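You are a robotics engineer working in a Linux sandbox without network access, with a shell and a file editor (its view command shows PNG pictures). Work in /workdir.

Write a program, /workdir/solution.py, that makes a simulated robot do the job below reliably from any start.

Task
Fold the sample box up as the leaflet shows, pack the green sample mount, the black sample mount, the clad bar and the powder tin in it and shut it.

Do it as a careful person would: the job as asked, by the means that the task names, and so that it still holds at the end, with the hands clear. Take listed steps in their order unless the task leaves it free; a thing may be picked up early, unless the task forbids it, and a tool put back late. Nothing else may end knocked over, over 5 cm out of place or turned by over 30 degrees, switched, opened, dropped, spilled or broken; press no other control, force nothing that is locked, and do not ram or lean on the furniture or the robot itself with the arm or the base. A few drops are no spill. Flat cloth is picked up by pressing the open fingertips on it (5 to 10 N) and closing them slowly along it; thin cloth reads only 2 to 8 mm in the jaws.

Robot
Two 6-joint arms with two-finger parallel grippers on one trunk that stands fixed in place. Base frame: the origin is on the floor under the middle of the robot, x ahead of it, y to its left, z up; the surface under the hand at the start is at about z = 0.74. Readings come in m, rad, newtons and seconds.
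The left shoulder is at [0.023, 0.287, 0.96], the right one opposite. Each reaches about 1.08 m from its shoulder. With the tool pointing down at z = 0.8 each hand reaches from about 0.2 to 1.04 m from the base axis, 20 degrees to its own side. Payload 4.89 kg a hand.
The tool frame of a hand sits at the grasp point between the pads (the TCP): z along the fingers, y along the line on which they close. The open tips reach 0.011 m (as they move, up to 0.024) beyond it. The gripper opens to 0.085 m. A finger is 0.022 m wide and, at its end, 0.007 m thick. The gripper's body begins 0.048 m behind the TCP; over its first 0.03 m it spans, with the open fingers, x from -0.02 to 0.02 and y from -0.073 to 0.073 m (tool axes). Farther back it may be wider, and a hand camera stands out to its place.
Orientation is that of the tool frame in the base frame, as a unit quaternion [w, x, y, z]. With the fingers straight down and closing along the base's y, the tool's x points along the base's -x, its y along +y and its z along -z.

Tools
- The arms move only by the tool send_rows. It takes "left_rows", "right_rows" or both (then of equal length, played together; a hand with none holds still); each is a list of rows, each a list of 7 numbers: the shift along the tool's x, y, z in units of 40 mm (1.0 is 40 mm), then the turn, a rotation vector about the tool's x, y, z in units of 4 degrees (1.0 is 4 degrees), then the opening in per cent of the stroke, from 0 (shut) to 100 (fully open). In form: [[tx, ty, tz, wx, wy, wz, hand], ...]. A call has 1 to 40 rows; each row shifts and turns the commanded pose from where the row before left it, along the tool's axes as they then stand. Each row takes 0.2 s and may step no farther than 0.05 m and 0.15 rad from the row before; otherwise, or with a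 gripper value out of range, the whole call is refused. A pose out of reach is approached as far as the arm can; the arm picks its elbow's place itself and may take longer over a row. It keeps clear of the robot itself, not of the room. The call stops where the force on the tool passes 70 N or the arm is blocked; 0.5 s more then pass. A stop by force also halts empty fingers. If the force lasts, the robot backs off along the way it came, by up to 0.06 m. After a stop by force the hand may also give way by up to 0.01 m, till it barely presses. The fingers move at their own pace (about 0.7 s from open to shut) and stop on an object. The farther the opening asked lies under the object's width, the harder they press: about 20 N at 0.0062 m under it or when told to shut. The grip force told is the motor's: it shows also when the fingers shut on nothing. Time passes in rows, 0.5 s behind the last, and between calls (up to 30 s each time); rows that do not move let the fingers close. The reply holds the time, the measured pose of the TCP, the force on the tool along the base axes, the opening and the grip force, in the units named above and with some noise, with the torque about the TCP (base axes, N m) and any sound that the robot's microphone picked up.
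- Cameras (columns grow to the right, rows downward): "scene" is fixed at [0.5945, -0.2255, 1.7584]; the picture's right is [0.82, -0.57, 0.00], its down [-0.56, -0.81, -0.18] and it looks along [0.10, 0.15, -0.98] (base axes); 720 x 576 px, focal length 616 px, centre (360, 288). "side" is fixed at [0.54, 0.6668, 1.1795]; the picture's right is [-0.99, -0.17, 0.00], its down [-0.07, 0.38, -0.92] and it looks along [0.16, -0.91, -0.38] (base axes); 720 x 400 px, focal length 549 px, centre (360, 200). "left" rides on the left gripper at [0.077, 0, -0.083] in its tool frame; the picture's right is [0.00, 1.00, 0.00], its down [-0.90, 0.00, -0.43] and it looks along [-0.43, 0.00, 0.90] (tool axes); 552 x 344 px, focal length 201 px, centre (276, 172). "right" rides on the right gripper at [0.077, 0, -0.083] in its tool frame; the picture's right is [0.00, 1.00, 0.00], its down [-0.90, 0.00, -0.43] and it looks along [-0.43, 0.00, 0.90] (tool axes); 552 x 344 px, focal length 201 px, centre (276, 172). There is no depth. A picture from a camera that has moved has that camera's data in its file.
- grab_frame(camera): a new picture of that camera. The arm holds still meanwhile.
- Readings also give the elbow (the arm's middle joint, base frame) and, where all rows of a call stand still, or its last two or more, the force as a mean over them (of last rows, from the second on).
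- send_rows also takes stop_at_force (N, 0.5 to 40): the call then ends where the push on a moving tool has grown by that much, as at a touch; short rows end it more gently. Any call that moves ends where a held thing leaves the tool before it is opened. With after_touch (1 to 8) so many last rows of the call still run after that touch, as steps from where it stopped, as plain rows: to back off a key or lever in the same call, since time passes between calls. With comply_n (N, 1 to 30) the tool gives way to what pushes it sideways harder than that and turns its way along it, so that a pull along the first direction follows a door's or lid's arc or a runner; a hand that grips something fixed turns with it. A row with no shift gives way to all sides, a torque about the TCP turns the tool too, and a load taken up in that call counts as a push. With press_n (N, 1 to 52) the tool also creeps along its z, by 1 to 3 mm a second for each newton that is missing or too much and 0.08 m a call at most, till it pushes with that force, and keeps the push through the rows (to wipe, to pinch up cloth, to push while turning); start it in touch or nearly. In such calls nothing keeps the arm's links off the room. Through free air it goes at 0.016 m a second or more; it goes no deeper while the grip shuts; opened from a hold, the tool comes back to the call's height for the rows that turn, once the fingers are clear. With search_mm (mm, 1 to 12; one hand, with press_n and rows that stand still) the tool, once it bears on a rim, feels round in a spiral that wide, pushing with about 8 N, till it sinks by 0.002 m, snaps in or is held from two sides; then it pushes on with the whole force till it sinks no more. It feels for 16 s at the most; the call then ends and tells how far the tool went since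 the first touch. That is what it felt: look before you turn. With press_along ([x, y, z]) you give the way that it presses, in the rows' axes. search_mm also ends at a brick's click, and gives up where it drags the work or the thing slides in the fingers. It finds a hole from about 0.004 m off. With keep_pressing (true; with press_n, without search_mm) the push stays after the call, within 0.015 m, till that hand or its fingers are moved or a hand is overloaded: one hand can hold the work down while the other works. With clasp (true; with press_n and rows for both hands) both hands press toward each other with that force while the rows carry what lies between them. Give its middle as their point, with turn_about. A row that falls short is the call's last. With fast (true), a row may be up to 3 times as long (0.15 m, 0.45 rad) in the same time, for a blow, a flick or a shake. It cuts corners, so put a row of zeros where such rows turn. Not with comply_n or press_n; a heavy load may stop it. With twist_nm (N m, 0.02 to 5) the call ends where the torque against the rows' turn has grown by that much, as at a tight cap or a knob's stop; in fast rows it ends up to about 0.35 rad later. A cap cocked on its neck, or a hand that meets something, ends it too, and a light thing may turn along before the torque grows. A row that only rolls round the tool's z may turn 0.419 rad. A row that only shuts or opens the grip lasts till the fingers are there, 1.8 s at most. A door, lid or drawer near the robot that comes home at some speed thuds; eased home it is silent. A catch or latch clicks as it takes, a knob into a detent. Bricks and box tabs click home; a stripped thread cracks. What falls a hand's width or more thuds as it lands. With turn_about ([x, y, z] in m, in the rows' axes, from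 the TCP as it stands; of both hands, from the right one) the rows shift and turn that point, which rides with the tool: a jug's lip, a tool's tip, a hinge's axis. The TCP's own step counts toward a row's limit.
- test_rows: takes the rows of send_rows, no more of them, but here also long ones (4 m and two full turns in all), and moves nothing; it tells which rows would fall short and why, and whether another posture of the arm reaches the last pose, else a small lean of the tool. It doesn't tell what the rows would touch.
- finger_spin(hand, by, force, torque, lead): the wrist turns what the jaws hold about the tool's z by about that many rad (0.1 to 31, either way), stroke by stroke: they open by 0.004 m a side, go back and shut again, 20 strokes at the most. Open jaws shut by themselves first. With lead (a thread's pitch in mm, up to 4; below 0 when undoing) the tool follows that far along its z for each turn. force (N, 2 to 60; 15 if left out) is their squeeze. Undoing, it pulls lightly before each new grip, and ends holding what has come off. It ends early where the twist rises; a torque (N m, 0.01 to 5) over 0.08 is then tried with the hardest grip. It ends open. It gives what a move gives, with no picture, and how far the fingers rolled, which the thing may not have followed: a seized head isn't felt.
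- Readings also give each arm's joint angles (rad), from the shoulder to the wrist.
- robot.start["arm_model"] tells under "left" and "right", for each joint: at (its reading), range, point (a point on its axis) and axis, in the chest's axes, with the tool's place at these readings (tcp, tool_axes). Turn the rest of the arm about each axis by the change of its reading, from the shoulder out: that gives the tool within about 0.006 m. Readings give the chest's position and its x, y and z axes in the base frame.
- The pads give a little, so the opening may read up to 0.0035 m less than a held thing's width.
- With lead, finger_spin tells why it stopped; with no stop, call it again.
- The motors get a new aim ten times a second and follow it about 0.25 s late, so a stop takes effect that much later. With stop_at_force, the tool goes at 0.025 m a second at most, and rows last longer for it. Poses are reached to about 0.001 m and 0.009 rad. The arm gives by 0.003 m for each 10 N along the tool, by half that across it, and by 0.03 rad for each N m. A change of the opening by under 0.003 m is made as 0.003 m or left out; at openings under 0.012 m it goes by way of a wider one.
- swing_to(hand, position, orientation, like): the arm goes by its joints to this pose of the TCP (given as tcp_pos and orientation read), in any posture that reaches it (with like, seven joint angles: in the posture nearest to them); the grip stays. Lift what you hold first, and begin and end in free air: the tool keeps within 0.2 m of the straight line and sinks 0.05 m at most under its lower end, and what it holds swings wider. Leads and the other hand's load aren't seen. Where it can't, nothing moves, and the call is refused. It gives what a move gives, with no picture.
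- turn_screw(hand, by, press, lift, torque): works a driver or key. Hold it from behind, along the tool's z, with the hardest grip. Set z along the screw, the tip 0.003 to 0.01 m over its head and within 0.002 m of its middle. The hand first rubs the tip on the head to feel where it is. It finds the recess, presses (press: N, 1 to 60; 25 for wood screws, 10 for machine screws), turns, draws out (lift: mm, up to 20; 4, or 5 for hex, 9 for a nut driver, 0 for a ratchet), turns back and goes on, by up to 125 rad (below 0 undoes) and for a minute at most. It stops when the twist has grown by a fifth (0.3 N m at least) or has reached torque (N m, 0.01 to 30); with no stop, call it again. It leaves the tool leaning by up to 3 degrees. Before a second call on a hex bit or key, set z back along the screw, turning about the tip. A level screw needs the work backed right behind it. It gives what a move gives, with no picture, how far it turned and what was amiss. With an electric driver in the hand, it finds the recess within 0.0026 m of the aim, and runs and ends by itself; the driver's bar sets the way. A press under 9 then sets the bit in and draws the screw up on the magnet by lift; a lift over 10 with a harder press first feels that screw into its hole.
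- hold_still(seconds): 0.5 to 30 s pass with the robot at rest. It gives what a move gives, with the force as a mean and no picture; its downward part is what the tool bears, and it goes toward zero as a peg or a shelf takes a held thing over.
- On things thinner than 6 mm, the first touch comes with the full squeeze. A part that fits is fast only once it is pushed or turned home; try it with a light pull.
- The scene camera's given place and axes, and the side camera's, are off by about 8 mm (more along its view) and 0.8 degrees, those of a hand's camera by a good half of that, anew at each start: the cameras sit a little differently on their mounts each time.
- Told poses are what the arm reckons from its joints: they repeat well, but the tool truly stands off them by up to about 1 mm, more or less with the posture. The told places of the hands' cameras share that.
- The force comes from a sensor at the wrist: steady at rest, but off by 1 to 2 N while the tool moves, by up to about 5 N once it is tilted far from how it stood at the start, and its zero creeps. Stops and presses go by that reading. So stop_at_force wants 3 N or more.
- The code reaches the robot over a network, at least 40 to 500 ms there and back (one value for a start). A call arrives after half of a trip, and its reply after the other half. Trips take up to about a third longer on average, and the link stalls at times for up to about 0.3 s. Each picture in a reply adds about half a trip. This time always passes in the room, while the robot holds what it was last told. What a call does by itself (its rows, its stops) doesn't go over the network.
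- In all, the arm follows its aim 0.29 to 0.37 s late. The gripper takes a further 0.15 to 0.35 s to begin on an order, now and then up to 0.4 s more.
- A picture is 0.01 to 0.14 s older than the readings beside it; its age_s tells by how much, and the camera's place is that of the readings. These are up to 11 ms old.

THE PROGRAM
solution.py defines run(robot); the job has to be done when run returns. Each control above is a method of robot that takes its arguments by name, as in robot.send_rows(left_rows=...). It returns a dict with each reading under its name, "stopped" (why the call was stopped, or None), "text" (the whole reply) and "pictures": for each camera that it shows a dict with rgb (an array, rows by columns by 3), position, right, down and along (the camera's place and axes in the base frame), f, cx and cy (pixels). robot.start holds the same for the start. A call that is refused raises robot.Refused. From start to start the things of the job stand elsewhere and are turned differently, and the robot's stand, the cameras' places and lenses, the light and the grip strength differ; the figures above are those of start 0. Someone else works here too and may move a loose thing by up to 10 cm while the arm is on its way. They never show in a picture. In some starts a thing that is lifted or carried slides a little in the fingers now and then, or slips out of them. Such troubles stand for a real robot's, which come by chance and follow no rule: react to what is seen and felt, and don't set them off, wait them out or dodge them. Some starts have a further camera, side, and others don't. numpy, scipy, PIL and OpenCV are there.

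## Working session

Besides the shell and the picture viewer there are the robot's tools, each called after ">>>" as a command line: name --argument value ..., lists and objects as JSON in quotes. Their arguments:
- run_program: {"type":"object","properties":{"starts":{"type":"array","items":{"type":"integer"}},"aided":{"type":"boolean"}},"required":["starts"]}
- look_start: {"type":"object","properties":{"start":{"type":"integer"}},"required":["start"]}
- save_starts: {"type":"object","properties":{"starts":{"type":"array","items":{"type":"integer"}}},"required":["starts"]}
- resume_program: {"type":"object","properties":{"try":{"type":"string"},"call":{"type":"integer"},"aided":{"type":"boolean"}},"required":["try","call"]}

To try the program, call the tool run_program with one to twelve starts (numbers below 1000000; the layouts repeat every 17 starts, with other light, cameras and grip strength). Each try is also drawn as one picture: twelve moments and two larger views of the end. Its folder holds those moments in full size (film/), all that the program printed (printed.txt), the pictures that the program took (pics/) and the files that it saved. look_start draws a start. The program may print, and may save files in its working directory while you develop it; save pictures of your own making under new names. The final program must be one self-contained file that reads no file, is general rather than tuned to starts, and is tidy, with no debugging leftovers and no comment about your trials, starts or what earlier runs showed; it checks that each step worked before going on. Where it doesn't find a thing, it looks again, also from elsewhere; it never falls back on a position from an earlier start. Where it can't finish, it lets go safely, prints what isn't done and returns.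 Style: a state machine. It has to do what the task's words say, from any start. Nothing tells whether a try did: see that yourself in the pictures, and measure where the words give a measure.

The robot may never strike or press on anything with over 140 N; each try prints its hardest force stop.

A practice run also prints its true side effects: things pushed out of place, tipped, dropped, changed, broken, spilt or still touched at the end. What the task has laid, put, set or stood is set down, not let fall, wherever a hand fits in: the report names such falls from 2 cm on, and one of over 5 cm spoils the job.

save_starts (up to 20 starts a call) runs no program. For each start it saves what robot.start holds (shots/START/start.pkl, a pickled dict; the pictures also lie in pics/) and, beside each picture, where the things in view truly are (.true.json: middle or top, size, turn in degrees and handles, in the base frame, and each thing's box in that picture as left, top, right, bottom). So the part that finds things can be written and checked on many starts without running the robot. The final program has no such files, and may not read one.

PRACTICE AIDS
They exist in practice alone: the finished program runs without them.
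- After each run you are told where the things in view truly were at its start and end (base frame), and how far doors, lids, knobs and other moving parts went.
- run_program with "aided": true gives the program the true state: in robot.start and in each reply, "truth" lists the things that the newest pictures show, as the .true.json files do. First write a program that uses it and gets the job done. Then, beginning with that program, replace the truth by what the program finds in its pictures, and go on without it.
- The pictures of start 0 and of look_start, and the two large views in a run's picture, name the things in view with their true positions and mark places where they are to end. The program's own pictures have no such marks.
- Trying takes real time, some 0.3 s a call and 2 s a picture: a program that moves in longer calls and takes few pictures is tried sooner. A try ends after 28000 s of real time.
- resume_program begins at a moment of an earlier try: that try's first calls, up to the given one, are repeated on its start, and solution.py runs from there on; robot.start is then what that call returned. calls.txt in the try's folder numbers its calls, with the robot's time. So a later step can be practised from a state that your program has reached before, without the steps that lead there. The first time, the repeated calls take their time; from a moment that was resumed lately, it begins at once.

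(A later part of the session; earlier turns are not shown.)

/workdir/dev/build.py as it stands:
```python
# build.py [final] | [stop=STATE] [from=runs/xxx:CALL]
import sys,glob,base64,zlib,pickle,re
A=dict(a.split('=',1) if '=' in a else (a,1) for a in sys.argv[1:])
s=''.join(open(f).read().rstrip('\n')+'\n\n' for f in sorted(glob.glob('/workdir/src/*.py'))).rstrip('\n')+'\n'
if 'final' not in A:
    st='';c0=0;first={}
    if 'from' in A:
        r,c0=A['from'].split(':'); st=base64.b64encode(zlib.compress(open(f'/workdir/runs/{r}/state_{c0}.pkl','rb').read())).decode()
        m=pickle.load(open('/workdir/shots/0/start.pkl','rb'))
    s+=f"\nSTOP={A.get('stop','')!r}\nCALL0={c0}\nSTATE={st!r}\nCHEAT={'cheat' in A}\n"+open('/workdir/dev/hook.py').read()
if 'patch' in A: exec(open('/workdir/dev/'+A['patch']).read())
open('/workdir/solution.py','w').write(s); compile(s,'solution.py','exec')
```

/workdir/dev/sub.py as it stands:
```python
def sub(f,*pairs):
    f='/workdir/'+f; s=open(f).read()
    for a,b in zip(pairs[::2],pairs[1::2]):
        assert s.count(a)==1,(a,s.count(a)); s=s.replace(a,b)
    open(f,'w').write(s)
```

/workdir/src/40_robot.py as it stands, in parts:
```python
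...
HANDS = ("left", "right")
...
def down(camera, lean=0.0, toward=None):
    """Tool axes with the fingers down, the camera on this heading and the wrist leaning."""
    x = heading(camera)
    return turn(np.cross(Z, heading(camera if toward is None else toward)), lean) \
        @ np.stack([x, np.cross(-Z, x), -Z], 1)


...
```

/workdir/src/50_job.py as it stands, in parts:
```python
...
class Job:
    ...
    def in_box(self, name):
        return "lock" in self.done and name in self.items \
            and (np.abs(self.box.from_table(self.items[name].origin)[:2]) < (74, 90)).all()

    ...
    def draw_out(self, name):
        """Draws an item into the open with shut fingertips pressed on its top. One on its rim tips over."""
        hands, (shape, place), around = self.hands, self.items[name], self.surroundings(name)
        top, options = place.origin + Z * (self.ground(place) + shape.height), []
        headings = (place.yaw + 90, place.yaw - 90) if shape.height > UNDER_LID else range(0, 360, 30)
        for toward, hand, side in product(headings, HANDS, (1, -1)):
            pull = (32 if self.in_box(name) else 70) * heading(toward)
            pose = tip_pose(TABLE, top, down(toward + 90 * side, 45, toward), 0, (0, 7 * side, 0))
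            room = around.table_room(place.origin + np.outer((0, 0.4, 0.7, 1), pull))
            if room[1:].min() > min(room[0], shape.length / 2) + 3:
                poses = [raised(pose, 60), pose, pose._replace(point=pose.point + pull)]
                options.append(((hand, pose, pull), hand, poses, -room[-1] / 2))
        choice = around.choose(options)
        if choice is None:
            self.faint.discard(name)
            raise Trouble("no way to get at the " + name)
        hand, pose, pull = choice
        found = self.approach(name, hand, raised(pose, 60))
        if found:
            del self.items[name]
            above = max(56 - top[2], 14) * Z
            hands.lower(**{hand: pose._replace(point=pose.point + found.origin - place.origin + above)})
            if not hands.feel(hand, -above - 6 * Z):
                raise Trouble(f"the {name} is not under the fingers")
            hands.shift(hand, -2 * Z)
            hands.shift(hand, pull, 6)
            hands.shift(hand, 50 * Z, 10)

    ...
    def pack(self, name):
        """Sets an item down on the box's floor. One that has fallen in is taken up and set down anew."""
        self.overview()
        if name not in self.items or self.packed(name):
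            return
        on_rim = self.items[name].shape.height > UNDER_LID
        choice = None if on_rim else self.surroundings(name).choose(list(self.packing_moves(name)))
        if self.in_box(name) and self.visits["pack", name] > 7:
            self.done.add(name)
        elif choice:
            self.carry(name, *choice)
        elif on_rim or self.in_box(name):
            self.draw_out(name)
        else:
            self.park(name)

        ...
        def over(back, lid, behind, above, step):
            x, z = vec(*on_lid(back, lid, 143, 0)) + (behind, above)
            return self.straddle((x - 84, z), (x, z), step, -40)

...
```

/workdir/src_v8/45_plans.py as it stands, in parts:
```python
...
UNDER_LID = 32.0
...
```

```bash
cd /workdir && python3 - <<'E'
exec(open('dev/sub.py').read())
sub('src/50_job.py',
'''for toward, hand, side in product(headings, HANDS, (1, -1)):''','''for toward, hand, side, lean in product(headings, HANDS, (1, -1), (45, 20)):''',
'''down(toward + 90 * side, 45, toward), 0, (0, 7 * side, 0))''','''down(toward + 90 * side, lean, toward), 0, (0, 7 * side, 0))''',
'''hand, poses, -room[-1] / 2))''','''hand, poses, -room[-1] / 2 - lean / 5))''',
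'''One on its rim tips over."""''','''One that stands high tips over."""''',
'''        on_rim = self.items[name].shape.height > UNDER_LID
        choice = None if on_rim else''','''        too_high = self.items[name].shape.height > UNDER_LID
        choice = None if too_high else''',
'''        elif on_rim or self.in_box(name):''','''        elif too_high or self.in_box(name):''')
E
python3 dev/build.py from=061_start104:478; awk 'length>120{print FILENAME": "FNR}' src/*.py
```

```text
(no output)
```

>>> resume_program --try "061_start104" --call 478 --aided true

```text
start 104: the program ran to its end; ended at 1340 s after 111 calls; force stops 0; side effects: none; picture: runs/064_start104/film.png
truly, at the start (base frame, m): sample box middle [0.758, -0.213, 0.741], turned -112.0 degrees; green sample mount middle [0.767, 0.147, 0.75], turned 21.0 degrees; sample box inside top [0.759, -0.214, 0.743], turned -112.0 degrees; black sample mount middle [0.692, -0.015, 0.75], turned -55.0 degrees; clad bar middle [0.675, -0.387, 0.749], turned -23.0 degrees; powder tin middle [0.852, -0.468, 0.752], turned -11.0 degrees; outer cone middle [0.78, 0.265, 0.876], turned -90.0 degrees; union nut middle [0.78, 0.265, 0.839], turned -90.0 degrees; sample box right front ear middle [0.625, -0.279, 0.741], turned to 0.0 degrees (shut 90.0, open 0.0); sample box left front ear middle [0.71, -0.074, 0.741], turned to 0.0 degrees (shut 90.0, open 0.0); sample box right side middle [0.715, -0.316, 0.741], turned to 0.0 degrees (shut 90.0, open 0.0); sample box inner wall middle [0.627, -0.159, 0.741], turned to 0.0 degrees (shut 90.0, open 0.0); sample box wall top middle [0.648, -0.168, 0.741], turned to 0.0 degrees (shut 90.0, open 0.0); scrap tray middle [0.86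, 0.11, 0.752], turned -90.0 degrees; sample box front wall middle [0.669, -0.177, 0.741], turned to -0.0 degrees (shut 90.0, open 0.0)
truly, at the end (base frame, m): sample box middle [0.642, -0.148, 0.741], turned -86.0 degrees; green sample mount middle [0.614, -0.116, 0.753], turned 80.0 degrees; sample box inside top [0.643, -0.148, 0.743], turned -86.0 degrees; black sample mount middle [0.67, -0.112, 0.753], turned 19.0 degrees; clad bar middle [0.675, -0.179, 0.752], turned 94.0 degrees; powder tin middle [0.621, -0.18, 0.755], turned -7.0 degrees; sample box wall top middle [0.568, -0.153, 0.78], turned to 90.2 degrees (shut 90.0, open 0.0); sample box front wall middle [0.565, -0.153, 0.761], turned to 89.2 degrees (shut 90.0, open 0.0); sample box inner wall middle [0.572, -0.153, 0.761], turned to 88.8 degrees (shut 90.0, open 0.0); sample box lid flap middle [0.578, -0.152, 0.758], turned to 99.6 degrees (shut 90.0, open 0.0); sample box right side middle [0.648, -0.24, 0.761], turned to 89.4 degrees (shut 90.0, open 0.0); sample box right lid wing middle [0.65, -0.235, 0.762], turned to 87.1 degrees (shut 90.0, open 0.0)
truly, parts that move: sample box right front ear turns from 90 (shut) to 0 (open) degrees: 0 at the start, 0 to 89.5 on the way, 89.5 at the end; sample box left front ear turns from 90 (shut) to 0 (open) degrees: 0 at the start, 0 to 0 on the way, 0 at the end; sample box right side turns from 90 (shut) to 0 (open) degrees: 0 at the start, 0 to 89.5 on the way, 89.4 at the end; sample box inner wall turns from 90 (shut) to 0 (open) degrees: 0 at the start, 0 to 88.9 on the way, 88.8 at the end; sample box wall top turns from 90 (shut) to 0 (open) degrees: 0 at the start, 0 to 90.2 on the way, 90.2 at the end; sample box front wall turns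 from 90 (shut) to 0 (open) degrees: -0 at the start, -0 to 90.6 on the way, 89.2 at the end; sample box left lid wing turns from 90 (shut) to 0 (open) degrees: 66.2 at the start, 66.2 to 104.9 on the way, 87.1 at the end; sample box right lid wing turns from 90 (shut) to 0 (open) degrees: 66.5 at the start, 66.5 to 102.4 on the way, 87.1 at the end
The box is folded, packed and shut.
```

```bash
cd /workdir && grep -n "==\|carry\|draw_out\|!!\|left the tool\|look#.* rw" runs/064_start104/log.txt | cut -c1-200 | sed 's/true rfe.*bw/bw/'; cp -r src src_v9; python3 dev/build.py final; python3 -m pyflakes solution.py 2>&1 | head; md5sum solution.py; wc -l solution.py
```

```text
1:== after #479 next ('find_items',) box [ 642.1 -149.8    4.4] cpu 1 bw:38 rbe:89 fw:89 wt:90 ls:89 iw:89 lbe:89 l:20 lfe:90 rw:66 lw:66 lf:67
5:== after #481 next ('pack', 'clad bar') box [ 642.5 -150.1    4.7] cpu 9 bw:38 rbe:89 fw:89 wt:90 ls:89 iw:89 lbe:89 l:20 lfe:90 rw:66 lw:66 lf:67
9:   draw_out clad bar
16:== after #490 next ('find_items',) box [ 642.5 -150.1    4.7] cpu 10 bw:38 rbe:89 fw:89 wt:90 ls:89 iw:89 lbe:89 l:20 lfe:90 rw:66 lw:66 lf:67
20:== after #492 next ('pack', 'clad bar') box [ 642.5 -150.1    4.7] cpu 18 bw:38 rbe:89 fw:89 wt:90 ls:89 iw:89 lbe:89 l:20 lfe:90 rw:66 lw:66 lf:67
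24:   carry clad bar ('right', 28, 0, 0) [ 677.2 -181.4   94.7]
34:== after #504 next ('pack', 'powder tin') box [ 642.5 -150.1    4.7] cpu 20 bw:38 rbe:89 fw:89 wt:90 ls:89 iw:89 lbe:89 l:20 lfe:90 rw:66 lw:66 lf:67
41:   carry powder tin ('right', 47, 195, -12) [ 848. -454.    0.]
51:== after #518 next ('pack', 'powder tin') box [ 642.5 -150.1    4.7] cpu 33 bw:38 rbe:89 fw:89 wt:90 ls:89 iw:89 lbe:89 l:20 lfe:90 rw:66 lw:66 lf:67
55:   carry powder tin ('right', 47, 180, 0) [ 622.7 -184.4    4.7]
65:== after #530 next ('squeeze_flap',) box [ 642.5 -150.1    4.7] cpu 35 bw:38 rbe:89 fw:89 wt:90 ls:89 iw:89 lbe:89 l:20 lfe:90 rw:66 lw:66 lf:67
83:== after #551 next ('shut',) box [ 641.9 -150.2    4.3] cpu 44 bw:38 rbe:89 fw:91 wt:90 ls:89 iw:89 lbe:90 l:24 lfe:90 rw:66 lw:66 lf:100
111:#580 1319s  |r [-33. -44.5 46.7] e[0.5 0.5 -1.9] F[0 0 -1] o0.0 stopped in row 3 (right hand): the held thing left the tool; the comma 
114:   look#585 match 0.78 doubt 0.09 moved [-1.5  2.2] 0.2 miss [-1.7  0.1] 0.5 bw 89/91 l 94/92 fl 70/None lw 88/87 rw 93/87
115:== after #585 next None box [ 640.3 -147.9    4.5] cpu 56 bw:91 rbe:90 fw:89 wt:90 ls:89 iw:89 lbe:90 l:92 lfe:90 rw:87 lw:87 lf:100
120:!! The box is folded, packed and shut.
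python3.13: No module named pyflakes
cd1a05db2a2c04fbe1b57c2028691a2a  solution.py
1952 solution.py
```

>>> run_program --starts '[170,171,172,173,174,175,176,177,178,179,180,181]'

```text
start 170: the program ran to its end; ended at 968 s after 437 calls; force stops 0; side effects: none; picture: runs/065_start170/film.png
truly, at the start (base frame, m): sample box middle [0.695, -0.121, 0.741], turned -82.0 degrees; green sample mount middle [0.625, 0.067, 0.75], turned -18.0 degrees; sample box inside top [0.696, -0.121, 0.743], turned -82.0 degrees; black sample mount middle [0.674, 0.137, 0.75], turned 79.0 degrees; clad bar middle [0.644, -0.393, 0.749], turned -89.0 degrees; powder tin middle [0.897, -0.357, 0.752], turned -131.0 degrees; outer cone middle [0.73, 0.315, 0.876], turned -90.0 degrees; union nut middle [0.73, 0.315, 0.839], turned -90.0 degrees; sample box left front ear middle [0.584, -0.024, 0.741], turned to 0.0 degrees (shut 90.0, open 0.0); sample box left side middle [0.68, -0.011, 0.741], turned to 0.0 degrees (shut 90.0, open 0.0); sample box right front ear middle [0.613, -0.244, 0.741], turned to 0.0 degrees (shut 90.0, open 0.0); scrap tray middle [0.81, 0.16, 0.752], turned -90.0 degrees; sample box left back ear middle [0.775, 0.001, 0.741], turned to 0.0 degrees (shut 90.0, open 0.0); sample box wall top middle [0.577, -0.137, 0.741], turned to 0.0 degrees (shut 90.0, open 0.0); sample box front wall middle [0.599, -0.134, 0.741], turned to -0.0 degrees (shut 90.0, open 0.0); sample box inner wall middle [0.554, -0.14, 0.741], turned to 0.0 degrees (shut 90.0, open 0.0)
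truly, at the end (base frame, m): sample box middle [0.599, -0.138, 0.741], turned -84.0 degrees; green sample mount middle [0.57, -0.108, 0.753], turned -12.0 degrees; sample box inside top [0.601, -0.138, 0.743], turned -84.0 degrees; black sample mount middle [0.624, -0.103, 0.753], turned 84.0 degrees; clad bar middle [0.633, -0.17, 0.752], turned -84.0 degrees; powder tin middle [0.581, -0.173, 0.755], turned -126.0 degrees; sample box right front ear middle [0.533, -0.213, 0.761], turned to 89.5 degrees (shut 90.0, open 0.0); sample box wall top middle [0.526, -0.145, 0.78], turned to 89.2 degrees (shut 90.0, open 0.0); sample box front wall middle [0.523, -0.146, 0.761], turned to 89.2 degrees (shut 90.0, open 0.0); sample box inner wall middle [0.53, -0.145, 0.761], turned to 89.7 degrees (shut 90.0, open 0.0); sample box lid flap middle [0.536, -0.144, 0.761], turned to 100.3 degrees (shut 90.0, open 0.0); sample box right side middle [0.608, -0.23, 0.761], turned to 89.1 degrees (shut 90.0, open 0.0); sample box right lid wing middle [0.61, -0.225, 0.763], turned to 87.0 degrees (shut 90.0, open 0.0); sample box left front ear middle [0.519, -0.078, 0.761], turned to 89.5 degrees (shut 90.0, open 0.0); outer cone middle [0.73, 0.315, 0.876], turned -90.0 degrees; sample box lid middle [0.604, -0.138, 0.778], turned to 91.4 degrees (shut 90.0, open 0.0)
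truly, parts that move: sample box left front ear turns from 90 (shut) to 0 (open) degrees: 0 at the start, -39.4 to 152.9 on the way, 89.5 at the end; sample box left side turns from 90 (shut) to 0 (open) degrees: 0 at the start, -0.1 to 149.1 on the way, 89.1 at the end; sample box right front ear turns from 90 (shut) to 0 (open) degrees: 0 at the start, -38.8 to 154.7 on the way, 89.5 at the end; sample box left back ear turns from 90 (shut) to 0 (open) degrees: 0 at the start, -39.4 to 152.3 on the way, 89.9 at the end; sample box wall top turns from 90 (shut) to 0 (open) degrees: 0 at the start, -0.5 to 98.3 on the way, 89.2 at the end; sample box front wall turns from 90 (shut) to 0 (open) degrees: -0 at the start, -0 to 90.7 on the way, 89.2 at the end; sample box inner wall turns from 90 (shut) to 0 (open) degrees: 0 at the start, -0.6 to 109.4 on the way, 89.7 at the end; sample box right side turns from 90 (shut) to 0 (open) degrees: 0 at the start, -0.1 to 149 on the way, 89.1 at the end
The box is folded, packed and shut.

start 171: the program ran to its end; ended at 998 s after 462 calls; force stops 0; side effects: none; picture: runs/065_start171/film.png
truly, at the start (base frame, m): sample box middle [0.729, -0.149, 0.741], turned -88.0 degrees; green sample mount middle [0.554, 0.079, 0.75], turned -97.0 degrees; sample box inside top [0.731, -0.149, 0.743], turned -88.0 degrees; black sample mount middle [0.697, 0.046, 0.75], turned -138.0 degrees; clad bar middle [0.612, -0.364, 0.749], turned -38.0 degrees; powder tin middle [0.926, -0.352, 0.752], turned -149.0 degrees; outer cone middle [0.73, 0.315, 0.876], turned -90.0 degrees; union nut middle [0.73, 0.315, 0.839], turned -90.0 degrees; scrap tray middle [0.81, 0.16, 0.752], turned -90.0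 degrees; sample box right front ear middle [0.636, -0.263, 0.741], turned to 0.0 degrees (shut 90.0, open 0.0); sample box left front ear middle [0.628, -0.042, 0.741], turned to 0.0 degrees (shut 90.0, open 0.0); sample box left side middle [0.725, -0.038, 0.741], turned to 0.0 degrees (shut 90.0, open 0.0); burnt lens middle [0.7, 0.455, 0.748], turned -90.0 degrees; sample box inner wall middle [0.588, -0.154, 0.741], turned to 0.0 degrees (shut 90.0, open 0.0); sample box right side middle [0.733, -0.26, 0.741], turned to 0.0 degrees (shut 90.0, open 0.0); sample box wall top middle [0.61, -0.153, 0.741], turned to 0.0 degrees (shut 90.0, open 0.0)
truly, at the end (base frame, m): sample box middle [0.598, -0.145, 0.741], turned -86.0 degrees; green sample mount middle [0.57, -0.113, 0.753], turned -93.0 degrees; sample box inside top [0.599, -0.144, 0.743], turned -86.0 degrees; black sample mount middle [0.624, -0.109, 0.753], turned -136.0 degrees; clad bar middle [0.632, -0.174, 0.752], turned -86.0 degrees; powder tin middle [0.578, -0.178, 0.755], turned -145.0 degrees; sample box right front ear middle [0.529, -0.217, 0.761], turned to 89.5 degrees (shut 90.0, open 0.0); sample box wall top middle [0.524, -0.149, 0.78], turned to 92.9 degrees (shut 90.0, open 0.0); sample box front wall middle [0.521, -0.15, 0.761], turned to 89.2 degrees (shut 90.0, open 0.0); sample box inner wall middle [0.528, -0.149, 0.761], turned to 86.0 degrees (shut 90.0, open 0.0); sample box lid flap middle [0.534, -0.149, 0.759], turned to 98.5 degrees (shut 90.0, open 0.0); sample box right side middle [0.604, -0.236, 0.761], turned to 89.5 degrees (shut 90.0, open 0.0); sample box right lid wing middle [0.606, -0.232, 0.762], turned to 87.1 degrees (shut 90.0, open 0.0); sample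 box left front ear middle [0.52, -0.082, 0.761], turned to 89.5 degrees (shut 90.0, open 0.0); sample box lid middle [0.602, -0.144, 0.777], turned to 92.1 degrees (shut 90.0, open 0.0); outer cone middle [0.73, 0.315, 0.876], turned -90.0 degrees
truly, parts that move: sample box right front ear turns from 90 (shut) to 0 (open) degrees: 0 at the start, -45.5 to 155.2 on the way, 89.5 at the end; sample box left front ear turns from 90 (shut) to 0 (open) degrees: 0 at the start, -45.9 to 152.2 on the way, 89.5 at the end; sample box left side turns from 90 (shut) to 0 (open) degrees: 0 at the start, -0.1 to 150.7 on the way, 89.5 at the end; sample box inner wall turns from 90 (shut) to 0 (open) degrees: 0 at the start, -0.4 to 108.9 on the way, 86 at the end; sample box right side turns from 90 (shut) to 0 (open) degrees: 0 at the start, -0.1 to 150.7 on the way, 89.5 at the end; sample box wall top turns from 90 (shut) to 0 (open) degrees: 0 at the start, -0.4 to 98.4 on the way, 92.9 at the end; sample box back wall turns from 90 (shut) to 0 (open) degrees: -0 at the start, -0.3 to 90.6 on the way, 90.6 at the end; sample box right back ear turns from 90 (shut) to 0 (open) degrees: 0 at the start, -45.5 to 154 on the way, 90 at the end
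pack clad bar: the clad bar slipped out of the fingers
The box is folded, packed and shut.

start 172: the program ran to its end; ended at 1301 s after 512 calls; force stops 0; side effects: none; picture: runs/065_start172/film.png
truly, at the start (base frame, m): sample box middle [0.758, -0.214, 0.741], turned -112.0 degrees; green sample mount middle [0.767, 0.147, 0.75], turned 20.0 degrees; sample box inside top [0.759, -0.214, 0.743], turned -112.0 degrees; black sample mount middle [0.692, -0.015, 0.75], turned -55.0 degrees; clad bar middle [0.674, -0.387, 0.749], turned -23.0 degrees; powder tin middle [0.852, -0.468, 0.752], turned -11.0 degrees; outer cone middle [0.78, 0.265, 0.876], turned -90.0 degrees; union nut middle [0.78, 0.265, 0.839], turned -90.0 degrees; sample box left front ear middle [0.71, -0.074, 0.741], turned to 0.0 degrees (shut 90.0, open 0.0); sample box inner wall middle [0.627, -0.16, 0.741], turned to 0.0 degrees (shut 90.0, open 0.0); sample box wall top middle [0.647, -0.168, 0.741], turned to 0.0 degrees (shut 90.0, open 0.0); sample box front wall middle [0.669, -0.177, 0.741], turned to -0.0 degrees (shut 90.0, open 0.0); scrap tray middle [0.86, 0.11, 0.752], turned -90.0 degrees; sample box right front ear middle [0.625, -0.279, 0.741], turned to 0.0 degrees (shut 90.0, open 0.0); sample box left side middle [0.8, -0.111, 0.741], turned to 0.0 degrees (shut 90.0, open 0.0); burnt lens middle [0.75, 0.405, 0.748], turned -90.0 degrees
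truly, at the end (base frame, m): sample box middle [0.635, -0.151, 0.741], turned -88.0 degrees; green sample mount middle [0.608, -0.121, 0.753], turned -8.0 degrees; sample box inside top [0.637, -0.151, 0.743], turned -88.0 degrees; black sample mount middle [0.661, -0.117, 0.753], turned -53.0 degrees; clad bar middle [0.669, -0.183, 0.752], turned -87.0 degrees; powder tin middle [0.615, -0.186, 0.755], turned -9.0 degrees; sample box right front ear middle [0.565, -0.221, 0.761], turned to 89.5 degrees (shut 90.0, open 0.0); sample box wall top middle [0.562, -0.154, 0.78], turned to 90.6 degrees (shut 90.0, open 0.0); sample box front wall middle [0.558, -0.154, 0.761], turned to 89.2 degrees (shut 90.0, open 0.0); sample box inner wall middle [0.565, -0.154, 0.761], turned to 88.3 degrees (shut 90.0, open 0.0); sample box lid flap middle [0.571, -0.153, 0.76], turned to 96.1 degrees (shut 90.0, open 0.0); sample box right side middle [0.639, -0.242, 0.761], turned to 89.7 degrees (shut 90.0, open 0.0); sample box right lid wing middle [0.641, -0.238, 0.763], turned to 87.1 degrees (shut 90.0, open 0.0); sample box left front ear middle [0.559, -0.086, 0.761], turned to 89.5 degrees (shut 90.0, open 0.0); sample box lid middle [0.64, -0.151, 0.778], turned to 91.3 degrees (shut 90.0, open 0.0)
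truly, parts that move: sample box left front ear turns from 90 (shut) to 0 (open) degrees: 0 at the start, -41.1 to 160.1 on the way, 89.5 at the end; sample box inner wall turns from 90 (shut) to 0 (open) degrees: 0 at the start, -0.3 to 109.9 on the way, 88.3 at the end; sample box wall top turns from 90 (shut) to 0 (open) degrees: 0 at the start, -0.5 to 98.8 on the way, 90.6 at the end; sample box front wall turns from 90 (shut) to 0 (open) degrees: -0 at the start, -0.1 to 90.7 on the way, 89.2 at the end; sample box right front ear turns from 90 (shut) to 0 (open) degrees: 0 at the start, -49.9 to 160.5 on the way, 89.5 at the end; sample box left side turns from 90 (shut) to 0 (open) degrees: 0 at the start, -0.1 to 149.5 on the way, 89.4 at the end; sample box right side turns from 90 (shut) to 0 (open) degrees: 0 at the start, -0.1 to 151.8 on the way, 89.7 at the end; sample box back wall turns from 90 (shut) to 0 (open) degrees: -0 at the start, -0.3 to 90.6 on the way, 90.6 at the end
The box is folded, packed and shut.

start 173: the program ran to its end; ended at 1191 s after 555 calls; force stops 0; side effects: none; picture: runs/065_start173/film.png
truly, at the start (base frame, m): sample box middle [0.736, -0.228, 0.741], turned -83.0 degrees; green sample mount middle [0.597, 0.034, 0.75], turned 178.0 degrees; sample box inside top [0.738, -0.228, 0.743], turned -83.0 degrees; black sample mount middle [0.647, -0.044, 0.75], turned -179.0 degrees; clad bar middle [0.672, -0.482, 0.749], turned -129.0 degrees; powder tin middle [0.882, -0.448, 0.752], turned 118.0 degrees; sample box left front ear middle [0.626, -0.129, 0.741], turned to 0.0 degrees (shut 90.0, open 0.0); sample box left side middle [0.723, -0.118, 0.741], turned to 0.0 degrees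 (shut 90.0, open 0.0); outer cone middle [0.78, 0.215, 0.876], turned -90.0 degrees; union nut middle [0.78, 0.215, 0.839], turned -90.0 degrees; sample box inner wall middle [0.596, -0.245, 0.741], turned to 0.0 degrees (shut 90.0, open 0.0); sample box wall top middle [0.618, -0.242, 0.741], turned to 0.0 degrees (shut 90.0, open 0.0); sample box front wall middle [0.641, -0.239, 0.741], turned to -0.0 degrees (shut 90.0, open 0.0); sample box left back ear middle [0.818, -0.107, 0.741], turned to 0.0 degrees (shut 90.0, open 0.0); scrap tray middle [0.86, 0.06, 0.752], turned -90.0 degrees; sample box right front ear middle [0.652, -0.35, 0.741], turned to 0.0 degrees (shut 90.0, open 0.0)
truly, at the end (base frame, m): sample box middle [0.635, -0.186, 0.741], turned -87.0 degrees; green sample mount middle [0.607, -0.154, 0.753], turned -179.0 degrees; sample box inside top [0.637, -0.186, 0.743], turned -87.0 degrees; black sample mount middle [0.663, -0.151, 0.753], turned -176.0 degrees; clad bar middle [0.67, -0.219, 0.752], turned -87.0 degrees; powder tin middle [0.615, -0.221, 0.755], turned 121.0 degrees; sample box right front ear middle [0.566, -0.257, 0.761], turned to 89.5 degrees (shut 90.0, open 0.0); sample box wall top middle [0.562, -0.19, 0.781], turned to 89.0 degrees (shut 90.0, open 0.0); sample box front wall middle [0.559, -0.19, 0.761], turned to 89.2 degrees (shut 90.0, open 0.0); sample box inner wall middle [0.566, -0.19, 0.761], turned to 89.9 degrees (shut 90.0, open 0.0); sample box lid flap middle [0.572, -0.189, 0.758], turned to 98.8 degrees (shut 90.0, open 0.0); sample box right side middle [0.641, -0.277, 0.761], turned to 89.4 degrees (shut 90.0, open 0.0); sample box left front ear middle [0.558, -0.122, 0.761], turned to 89.5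 degrees (shut 90.0, open 0.0); sample box right lid wing middle [0.643, -0.273, 0.762], turned to 87.1 degrees (shut 90.0, open 0.0); sample box lid middle [0.64, -0.185, 0.777], turned to 92.2 degrees (shut 90.0, open 0.0)
truly, parts that move: sample box left front ear turns from 90 (shut) to 0 (open) degrees: 0 at the start, -42.6 to 157.5 on the way, 89.5 at the end; sample box left side turns from 90 (shut) to 0 (open) degrees: 0 at the start, -0.2 to 149.9 on the way, 89.3 at the end; sample box inner wall turns from 90 (shut) to 0 (open) degrees: 0 at the start, 0 to 109.7 on the way, 89.9 at the end; sample box wall top turns from 90 (shut) to 0 (open) degrees: 0 at the start, -0.3 to 98.8 on the way, 89 at the end; sample box front wall turns from 90 (shut) to 0 (open) degrees: -0 at the start, -0.1 to 90.8 on the way, 89.2 at the end; sample box left back ear turns from 90 (shut) to 0 (open) degrees: 0 at the start, -42.6 to 155.8 on the way, 90.4 at the end; sample box right front ear turns from 90 (shut) to 0 (open) degrees: 0 at the start, -48.8 to 154.9 on the way, 89.5 at the end; sample box right side turns from 90 (shut) to 0 (open) degrees: 0 at the start, -0.1 to 151.6 on the way, 89.4 at the end
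The box is folded, packed and shut.

start 174: the program ran to its end; ended at 1169 s after 534 calls; force stops 0; side effects: none; picture: runs/065_start174/film.png
truly, at the start (base frame, m): sample box middle [0.664, -0.212, 0.742], turned 88.0 degrees; green sample mount middle [0.588, 0.11, 0.75], turned 97.0 degrees; sample box inside top [0.662, -0.212, 0.743], turned 88.0 degrees; black sample mount middle [0.634, -0.017, 0.75], turned -150.0 degrees; clad bar middle [0.612, -0.418, 0.749], turned -68.0 degrees; powder tin middle [0.741, -0.423, 0.752], turned -152.0 degrees; outer cone middle [0.63, 0.265, 0.876], turned -90.0 degrees; union nut middle [0.63, 0.265, 0.839], turned -90.0 degrees; scrap tray middle [0.71, 0.11, 0.752], turned -90.0 degrees; sample box left back ear middle [0.565, -0.32, 0.742], turned to 0.0 degrees (shut 90.0, open 0.0); sample box right back ear middle [0.572, -0.099, 0.742], turned to 0.0 degrees (shut 90.0, open 0.0); sample box left lid wing middle [0.471, -0.308, 0.741], turned to 0.0 degrees (shut 90.0, open 0.0); sample box right side middle [0.667, -0.101, 0.742], turned to -0.0 degrees (shut 90.0, open 0.0); sample box left side middle [0.661, -0.323, 0.742], turned to -0.0 degrees (shut 90.0, open 0.0); sample box right lid wing middle [0.477, -0.105, 0.741], turned to 0.0 degrees (shut 90.0, open 0.0); sample box back wall middle [0.568, -0.209, 0.742], turned to -0.1 degrees (shut 90.0, open 0.0)
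truly, at the end (base frame, m): sample box middle [0.519, -0.145, 0.741], turned -88.0 degrees; green sample mount middle [0.491, -0.112, 0.753], turned 99.0 degrees; sample box inside top [0.521, -0.145, 0.743], turned -88.0 degrees; black sample mount middle [0.547, -0.11, 0.753], turned -145.0 degrees; clad bar middle [0.553, -0.178, 0.752], turned -88.0 degrees; powder tin middle [0.497, -0.178, 0.755], turned -150.0 degrees; sample box right front ear middle [0.448, -0.215, 0.761], turned to 89.5 degrees (shut 90.0, open 0.0); sample box wall top middle [0.446, -0.148, 0.78], turned to 90.4 degrees (shut 90.0, open 0.0); sample box right side middle [0.523, -0.237, 0.761], turned to 89.2 degrees (shut 90.0, open 0.0); sample box right lid wing middle [0.525, -0.232, 0.763], turned to 87.1 degrees (shut 90.0, open 0.0); sample box front wall middle [0.442, -0.148, 0.761], turned to 89.2 degrees (shut 90.0, open 0.0); sample box inner wall middle [0.449, -0.148, 0.761], turned to 88.6 degrees (shut 90.0, open 0.0); sample box lid flap middle [0.455, -0.147, 0.76], turned to 98.5 degrees (shut 90.0, open 0.0); outer cone middle [0.63, 0.265, 0.876], turned -90.0 degrees; union nut middle [0.63, 0.265, 0.839], turned -90.0 degrees; burnt lens middle [0.6, 0.405, 0.748], turned -90.0 degrees
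truly, parts that move: sample box left back ear turns from 90 (shut) to 0 (open) degrees: 0 at the start, -41.3 to 150.8 on the way, 90 at the end; sample box right back ear turns from 90 (shut) to 0 (open) degrees: 0 at the start, -44.5 to 152.2 on the way, 90 at the end; sample box left lid wing turns from 90 (shut) to 0 (open) degrees: 0 at the start, 0 to 124.1 on the way, 87.1 at the end; sample box right side turns from 90 (shut) to 0 (open) degrees: -0 at the start, -0.2 to 150.4 on the way, 89.2 at the end; sample box left side turns from 90 (shut) to 0 (open) degrees: -0 at the start, -0.1 to 149.6 on the way, 89.2 at the end; sample box right lid wing turns from 90 (shut) to 0 (open) degrees: 0 at the start, 0 to 123.4 on the way, 87.1 at the end; sample box back wall turns from 90 (shut) to 0 (open) degrees: -0.1 at the start, -0.3 to 88.2 on the way, 88.2 at the end; sample box lid flap turns from 90 (shut) to 0 (open) degrees: -0 at the start, -0 to 165.9 on the way, 98.5 at the end
The box is folded, packed and shut.

start 175: the program ran to its end; ended at 1123 s after 488 calls; force stops 0; side effects: none; picture: runs/065_start175/film.png
truly, at the start (base frame, m): sample box middle [0.685, -0.215, 0.742], turned -109.0 degrees; green sample mount middle [0.681, 0.153, 0.75], turned 27.0 degrees; sample box inside top [0.687, -0.215, 0.743], turned -109.0 degrees; black sample mount middle [0.825, -0.027, 0.75], turned -129.0 degrees; clad bar middle [0.57, -0.438, 0.749], turned 141.0 degrees; powder tin middle [0.808, -0.469, 0.752], turned 65.0 degrees; sample box right front ear middle [0.557, -0.287, 0.742], turned to -0.0 degrees (shut 90.0, open 0.0); outer cone middle [0.73, 0.315, 0.876], turned -90.0 degrees; sample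 box right side middle [0.649, -0.32, 0.742], turned to -0.0 degrees (shut 90.0, open 0.0); sample box left front ear middle [0.629, -0.078, 0.742], turned to -0.0 degrees (shut 90.0, open 0.0); union nut middle [0.73, 0.315, 0.839], turned -90.0 degrees; sample box inner wall middle [0.551, -0.168, 0.742], turned to 0.0 degrees (shut 90.0, open 0.0); sample box right back ear middle [0.739, -0.351, 0.742], turned to 0.0 degrees (shut 90.0, open 0.0); sample box left side middle [0.722, -0.11, 0.742], turned to -0.0 degrees (shut 90.0, open 0.0); sample box wall top middle [0.573, -0.176, 0.742], turned to 0.0 degrees (shut 90.0, open 0.0); sample box front wall middle [0.594, -0.183, 0.742], turned to -0.0 degrees (shut 90.0, open 0.0)
truly, at the end (base frame, m): sample box middle [0.591, -0.141, 0.741], turned -85.0 degrees; green sample mount middle [0.562, -0.109, 0.753], turned 33.0 degrees; sample box inside top [0.593, -0.141, 0.743], turned -85.0 degrees; black sample mount middle [0.618, -0.104, 0.753], turned -123.0 degrees; clad bar middle [0.627, -0.17, 0.752], turned 96.0 degrees; powder tin middle [0.573, -0.175, 0.755], turned 70.0 degrees; sample box right front ear middle [0.524, -0.215, 0.761], turned to 89.5 degrees (shut 90.0, open 0.0); sample box wall top middle [0.518, -0.148, 0.78], turned to 89.5 degrees (shut 90.0, open 0.0); sample box front wall middle [0.515, -0.148, 0.761], turned to 89.2 degrees (shut 90.0, open 0.0); sample box inner wall middle [0.522, -0.148, 0.761], turned to 89.4 degrees (shut 90.0, open 0.0); sample box lid flap middle [0.528, -0.147, 0.758], turned to 98.3 degrees (shut 90.0, open 0.0); sample box right side middle [0.6, -0.233, 0.761], turned to 89.4 degrees (shut 90.0, open 0.0); sample box right lid wing middle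 [0.602, -0.228, 0.762], turned to 87.1 degrees (shut 90.0, open 0.0); sample box left front ear middle [0.512, -0.081, 0.761], turned to 89.5 degrees (shut 90.0, open 0.0); sample box lid middle [0.596, -0.141, 0.777], turned to 92.4 degrees (shut 90.0, open 0.0); outer cone middle [0.73, 0.315, 0.876], turned -90.0 degrees
truly, parts that move: sample box right front ear turns from 90 (shut) to 0 (open) degrees: -0 at the start, -42.9 to 153.4 on the way, 89.5 at the end; sample box right side turns from 90 (shut) to 0 (open) degrees: -0 at the start, -0.1 to 150 on the way, 89.4 at the end; sample box left front ear turns from 90 (shut) to 0 (open) degrees: -0 at the start, -43.8 to 154.9 on the way, 89.5 at the end; sample box inner wall turns from 90 (shut) to 0 (open) degrees: 0 at the start, -0.4 to 109.6 on the way, 89.4 at the end; sample box right back ear turns from 90 (shut) to 0 (open) degrees: 0 at the start, -42.9 to 152.5 on the way, 89.8 at the end; sample box left side turns from 90 (shut) to 0 (open) degrees: -0 at the start, -0.1 to 150.2 on the way, 89.5 at the end; sample box wall top turns from 90 (shut) to 0 (open) degrees: 0 at the start, -0.5 to 98.2 on the way, 89.5 at the end; sample box front wall turns from 90 (shut) to 0 (open) degrees: -0 at the start, -0 to 90.8 on the way, 89.2 at the end
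The box is folded, packed and shut.

start 176: the program ran to its end; ended at 1117 s after 468 calls; force stops 0; side effects: none; picture: runs/065_start176/film.png
truly, at the start (base frame, m): sample box middle [0.663, -0.213, 0.741], turned -69.0 degrees; green sample mount middle [0.594, 0.042, 0.75], turned 85.0 degrees; sample box inside top [0.664, -0.212, 0.743], turned -69.0 degrees; black sample mount middle [0.682, 0.036, 0.75], turned -111.0 degrees; clad bar middle [0.732, -0.417, 0.749], turned 112.0 degrees; powder tin middle [0.63, -0.445, 0.752], turned 78.0 degrees; outer cone middle [0.73, 0.265, 0.876], turned -90.0 degrees; union nut middle [0.73, 0.265, 0.839], turned -90.0 degrees; sample box left back ear middle [0.711, -0.075, 0.741], turned to 0.0 degrees (shut 90.0, open 0.0); sample box left side middle [0.622, -0.109, 0.741], turned to 0.0 degrees (shut 90.0, open 0.0); scrap tray middle [0.81, 0.11, 0.752], turned -90.0 degrees; sample box left lid wing middle [0.802, -0.049, 0.741], turned to 0.0 degrees (shut 90.0, open 0.0); sample box left front ear middle [0.532, -0.145, 0.741], turned to 0.0 degrees (shut 90.0, open 0.0); sample box right front ear middle [0.613, -0.352, 0.741], turned to 0.0 degrees (shut 90.0, open 0.0); sample box back wall middle [0.752, -0.178, 0.741], turned to -0.0 degrees (shut 90.0, open 0.0); sample box lid middle [0.837, -0.144, 0.741], turned to 0.0 degrees (shut 90.0, open 0.0)
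truly, at the end (base frame, m): sample box middle [0.596, -0.149, 0.741], turned -83.0 degrees; green sample mount middle [0.567, -0.121, 0.753], turned 92.0 degrees; sample box inside top [0.598, -0.149, 0.743], turned -83.0 degrees; black sample mount middle [0.62, -0.112, 0.753], turned -103.0 degrees; clad bar middle [0.631, -0.181, 0.752], turned 97.0 degrees; powder tin middle [0.577, -0.186, 0.755], turned 86.0 degrees; sample box right front ear middle [0.531, -0.225, 0.761], turned to 89.5 degrees (shut 90.0, open 0.0); sample box wall top middle [0.523, -0.158, 0.781], turned to 89.1 degrees (shut 90.0, open 0.0); sample box front wall middle [0.52, -0.159, 0.761], turned to 89.2 degrees (shut 90.0, open 0.0); sample box inner wall middle [0.527, -0.158, 0.761], turned to 89.9 degrees (shut 90.0, open 0.0); sample box lid flap middle [0.533, -0.157, 0.759], turned to 100.2 degrees (shut 90.0, open 0.0); sample box right side middle [0.607, -0.24, 0.761], turned to 89.3 degrees (shut 90.0, open 0.0); sample box right lid wing middle [0.61, -0.236, 0.763], turned to 87.1 degrees (shut 90.0, open 0.0); sample box left front ear middle [0.515, -0.091, 0.761], turned to 89.5 degrees (shut 90.0, open 0.0); sample box lid middle [0.6, -0.149, 0.777], turned to 91.9 degrees (shut 90.0, open 0.0); outer cone middle [0.73, 0.265, 0.876], turned -90.0 degrees
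truly, parts that move: sample box left back ear turns from 90 (shut) to 0 (open) degrees: 0 at the start, -35.3 to 155.2 on the way, 90.4 at the end; sample box left side turns from 90 (shut) to 0 (open) degrees: 0 at the start, -0.1 to 148.2 on the way, 89.3 at the end; sample box left lid wing turns from 90 (shut) to 0 (open) degrees: 0 at the start, 0 to 123.8 on the way, 87.1 at the end; sample box left front ear turns from 90 (shut) to 0 (open) degrees: 0 at the start, -35.3 to 154.7 on the way, 89.5 at the end; sample box right front ear turns from 90 (shut) to 0 (open) degrees: 0 at the start, -42.1 to 153.9 on the way, 89.5 at the end; sample box back wall turns from 90 (shut) to 0 (open) degrees: -0 at the start, -0.3 to 90.6 on the way, 90.6 at the end; sample box lid turns from 90 (shut) to 0 (open) degrees: 0 at the start, -0.3 to 91.9 on the way, 91.9 at the end; sample box inner wall turns from 90 (shut) to 0 (open) degrees: 0 at the start, -0.1 to 110.2 on the way, 89.9 at the end
The box is folded, packed and shut.

start 177: the program ran to its end; ended at 998 s after 458 calls; force stops 0; side effects: none; picture: runs/065_start177/film.png
truly, at the start (base frame, m): sample box middle [0.62, -0.109, 0.741], turned -117.0 degrees; green sample mount middle [0.599, 0.182, 0.75], turned -162.0 degrees; sample box inside top [0.621, -0.109, 0.743], turned -117.0 degrees; black sample mount middle [0.584, 0.111, 0.75], turned -168.0 degrees; clad bar middle [0.468, -0.339, 0.749], turned 64.0 degrees; powder tin middle [0.492, -0.478, 0.752], turned -54.0 degrees; outer cone middle [0.63, 0.315, 0.876], turned -90.0 degrees; union nut middle [0.63, 0.315, 0.839], turned -90.0 degrees; sample box left front ear middle [0.584, 0.035, 0.741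], turned to 0.0 degrees (shut 90.0, open 0.0); sample box right back ear middle [0.654, -0.251, 0.741], turned to 0.0 degrees (shut 90.0, open 0.0); sample box right lid wing middle [0.742, -0.286, 0.741], turned to 0.0 degrees (shut 90.0, open 0.0); sample box inner wall middle [0.494, -0.044, 0.741], turned to 0.0 degrees (shut 90.0, open 0.0); sample box right side middle [0.569, -0.207, 0.741], turned to 0.0 degrees (shut 90.0, open 0.0); scrap tray middle [0.71, 0.16, 0.752], turned -90.0 degrees; sample box wall top middle [0.514, -0.054, 0.741], turned to 0.0 degrees (shut 90.0, open 0.0); sample box left side middle [0.671, -0.01, 0.741], turned to 0.0 degrees (shut 90.0, open 0.0)
truly, at the end (base frame, m): sample box middle [0.526, -0.137, 0.741], turned -86.0 degrees; green sample mount middle [0.498, -0.105, 0.753], turned -158.0 degrees; sample box inside top [0.528, -0.137, 0.743], turned -86.0 degrees; black sample mount middle [0.552, -0.102, 0.753], turned -164.0 degrees; clad bar middle [0.56, -0.167, 0.752], turned 94.0 degrees; powder tin middle [0.505, -0.171, 0.755], turned -50.0 degrees; sample box right front ear middle [0.457, -0.209, 0.761], turned to 89.5 degrees (shut 90.0, open 0.0); outer cone middle [0.63, 0.315, 0.876], turned -90.0 degrees; sample box wall top middle [0.452, -0.142, 0.78], turned to 91.2 degrees (shut 90.0, open 0.0); union nut middle [0.63, 0.315, 0.839], turned -90.0 degrees; sample box right side middle [0.532, -0.228, 0.761], turned to 89.5 degrees (shut 90.0, open 0.0); sample box front wall middle [0.449, -0.142, 0.761], turned to 89.2 degrees (shut 90.0, open 0.0); sample box right lid wing middle [0.535, -0.224, 0.762], turned to 87.1 degrees (shut 90.0, open 0.0); sample box inner wall middle [0.456, -0.142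, 0.761], turned to 87.7 degrees (shut 90.0, open 0.0); sample box lid flap middle [0.463, -0.141, 0.758], turned to 100.7 degrees (shut 90.0, open 0.0); sample box lid middle [0.53, -0.137, 0.777], turned to 92.3 degrees (shut 90.0, open 0.0)
truly, parts that move: sample box left front ear turns from 90 (shut) to 0 (open) degrees: 0 at the start, -42.2 to 154.7 on the way, 89.5 at the end; sample box right back ear turns from 90 (shut) to 0 (open) degrees: 0 at the start, -44.3 to 155.9 on the way, 90.4 at the end; sample box right lid wing turns from 90 (shut) to 0 (open) degrees: 0 at the start, 0 to 123.1 on the way, 87.1 at the end; sample box inner wall turns from 90 (shut) to 0 (open) degrees: 0 at the start, -0.5 to 109.4 on the way, 87.7 at the end; sample box right side turns from 90 (shut) to 0 (open) degrees: 0 at the start, -0.1 to 150.3 on the way, 89.5 at the end; sample box wall top turns from 90 (shut) to 0 (open) degrees: 0 at the start, 0 to 98.1 on the way, 91.2 at the end; sample box left side turns from 90 (shut) to 0 (open) degrees: 0 at the start, -0.1 to 149.8 on the way, 89.5 at the end; sample box right front ear turns from 90 (shut) to 0 (open) degrees: 0 at the start, -44.4 to 141 on the way, 89.5 at the end
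The box is folded, packed and shut.

start 178: the program ran to its end; ended at 1163 s after 450 calls; force stops 0; side effects: none; picture: runs/065_start178/film.png
truly, at the start (base frame, m): sample box middle [0.57, -0.135, 0.741], turned -77.0 degrees; green sample mount middle [0.594, 0.137, 0.75], turned -100.0 degrees; sample box inside top [0.572, -0.134, 0.743], turned -77.0 degrees; black sample mount middle [0.541, 0.054, 0.75], turned -107.0 degrees; clad bar middle [0.534, -0.432, 0.749], turned -110.0 degrees; powder tin middle [0.74, -0.37, 0.752], turned -47.0 degrees; sample box right front ear middle [0.501, -0.265, 0.741], turned to 0.0 degrees (shut 90.0, open 0.0); sample box right side middle [0.596, -0.243, 0.741], turned to 0.0 degrees (shut 90.0, open 0.0); sample box right back ear middle [0.689, -0.221, 0.741], turned to 0.0 degrees (shut 90.0, open 0.0); outer cone middle [0.63, 0.315, 0.876], turned -90.0 degrees; sample box front wall middle [0.476, -0.157, 0.741], turned to -0.0 degrees (shut 90.0, open 0.0); sample box wall top middle [0.454, -0.162, 0.741], turned to 0.0 degrees (shut 90.0, open 0.0); sample box inner wall middle [0.432, -0.167, 0.741], turned to 0.0 degrees (shut 90.0, open 0.0); union nut middle [0.63, 0.315, 0.839], turned -90.0 degrees; sample box left side middle [0.545, -0.027, 0.741], turned to 0.0 degrees (shut 90.0, open 0.0); sample box left back ear middle [0.638, -0.005, 0.741], turned to 0.0 degrees (shut 90.0, open 0.0)
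truly, at the end (base frame, m): sample box middle [0.515, -0.144, 0.741], turned -83.0 degrees; green sample mount middle [0.486, -0.112, 0.753], turned -93.0 degrees; sample box inside top [0.517, -0.143, 0.743], turned -83.0 degrees; black sample mount middle [0.541, -0.105, 0.753], turned -97.0 degrees; clad bar middle [0.551, -0.174, 0.752], turned -83.0 degrees; powder tin middle [0.498, -0.178, 0.755], turned -39.0 degrees; sample box right front ear middle [0.451, -0.22, 0.761], turned to 89.5 degrees (shut 90.0, open 0.0); sample box wall top middle [0.442, -0.153, 0.78], turned to 89.3 degrees (shut 90.0, open 0.0); outer cone middle [0.63, 0.315, 0.876], turned -90.0 degrees; sample box front wall middle [0.439, -0.153, 0.761], turned to 89.2 degrees (shut 90.0, open 0.0); sample box inner wall middle [0.446, -0.152, 0.761], turned to 89.7 degrees (shut 90.0, open 0.0); sample box right side middle [0.526, -0.235, 0.761], turned to 89.3 degrees (shut 90.0, open 0.0); sample box right lid wing middle [0.529, -0.23, 0.762], turned to 87.1 degrees (shut 90.0, open 0.0); union nut middle [0.63, 0.315, 0.839], turned -90.0 degrees; sample box lid flap middle [0.453, -0.151, 0.759], turned to 101.1 degrees (shut 90.0, open 0.0); burnt lens middle [0.6, 0.455, 0.748], turned -90.0 degrees
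truly, parts that move: sample box right front ear turns from 90 (shut) to 0 (open) degrees: 0 at the start, -42.6 to 153.5 on the way, 89.5 at the end; sample box right side turns from 90 (shut) to 0 (open) degrees: 0 at the start, -0.1 to 149.9 on the way, 89.3 at the end; sample box right back ear turns from 90 (shut) to 0 (open) degrees: 0 at the start, -42.5 to 153.8 on the way, 90.1 at the end; sample box front wall turns from 90 (shut) to 0 (open) degrees: -0 at the start, -0 to 90.7 on the way, 89.2 at the end; sample box wall top turns from 90 (shut) to 0 (open) degrees: 0 at the start, -0.4 to 98.6 on the way, 89.3 at the end; sample box inner wall turns from 90 (shut) to 0 (open) degrees: 0 at the start, -0.4 to 109.2 on the way, 89.7 at the end; sample box left side turns from 90 (shut) to 0 (open) degrees: 0 at the start, -0.1 to 148.7 on the way, 89.3 at the end; sample box left back ear turns from 90 (shut) to 0 (open) degrees: 0 at the start, -37.7 to 155.8 on the way, 90.6 at the end
The box is folded, packed and shut.

start 179: the program ran to its end; ended at 1079 s after 478 calls; force stops 0; side effects: none; picture: runs/065_start179/film.png
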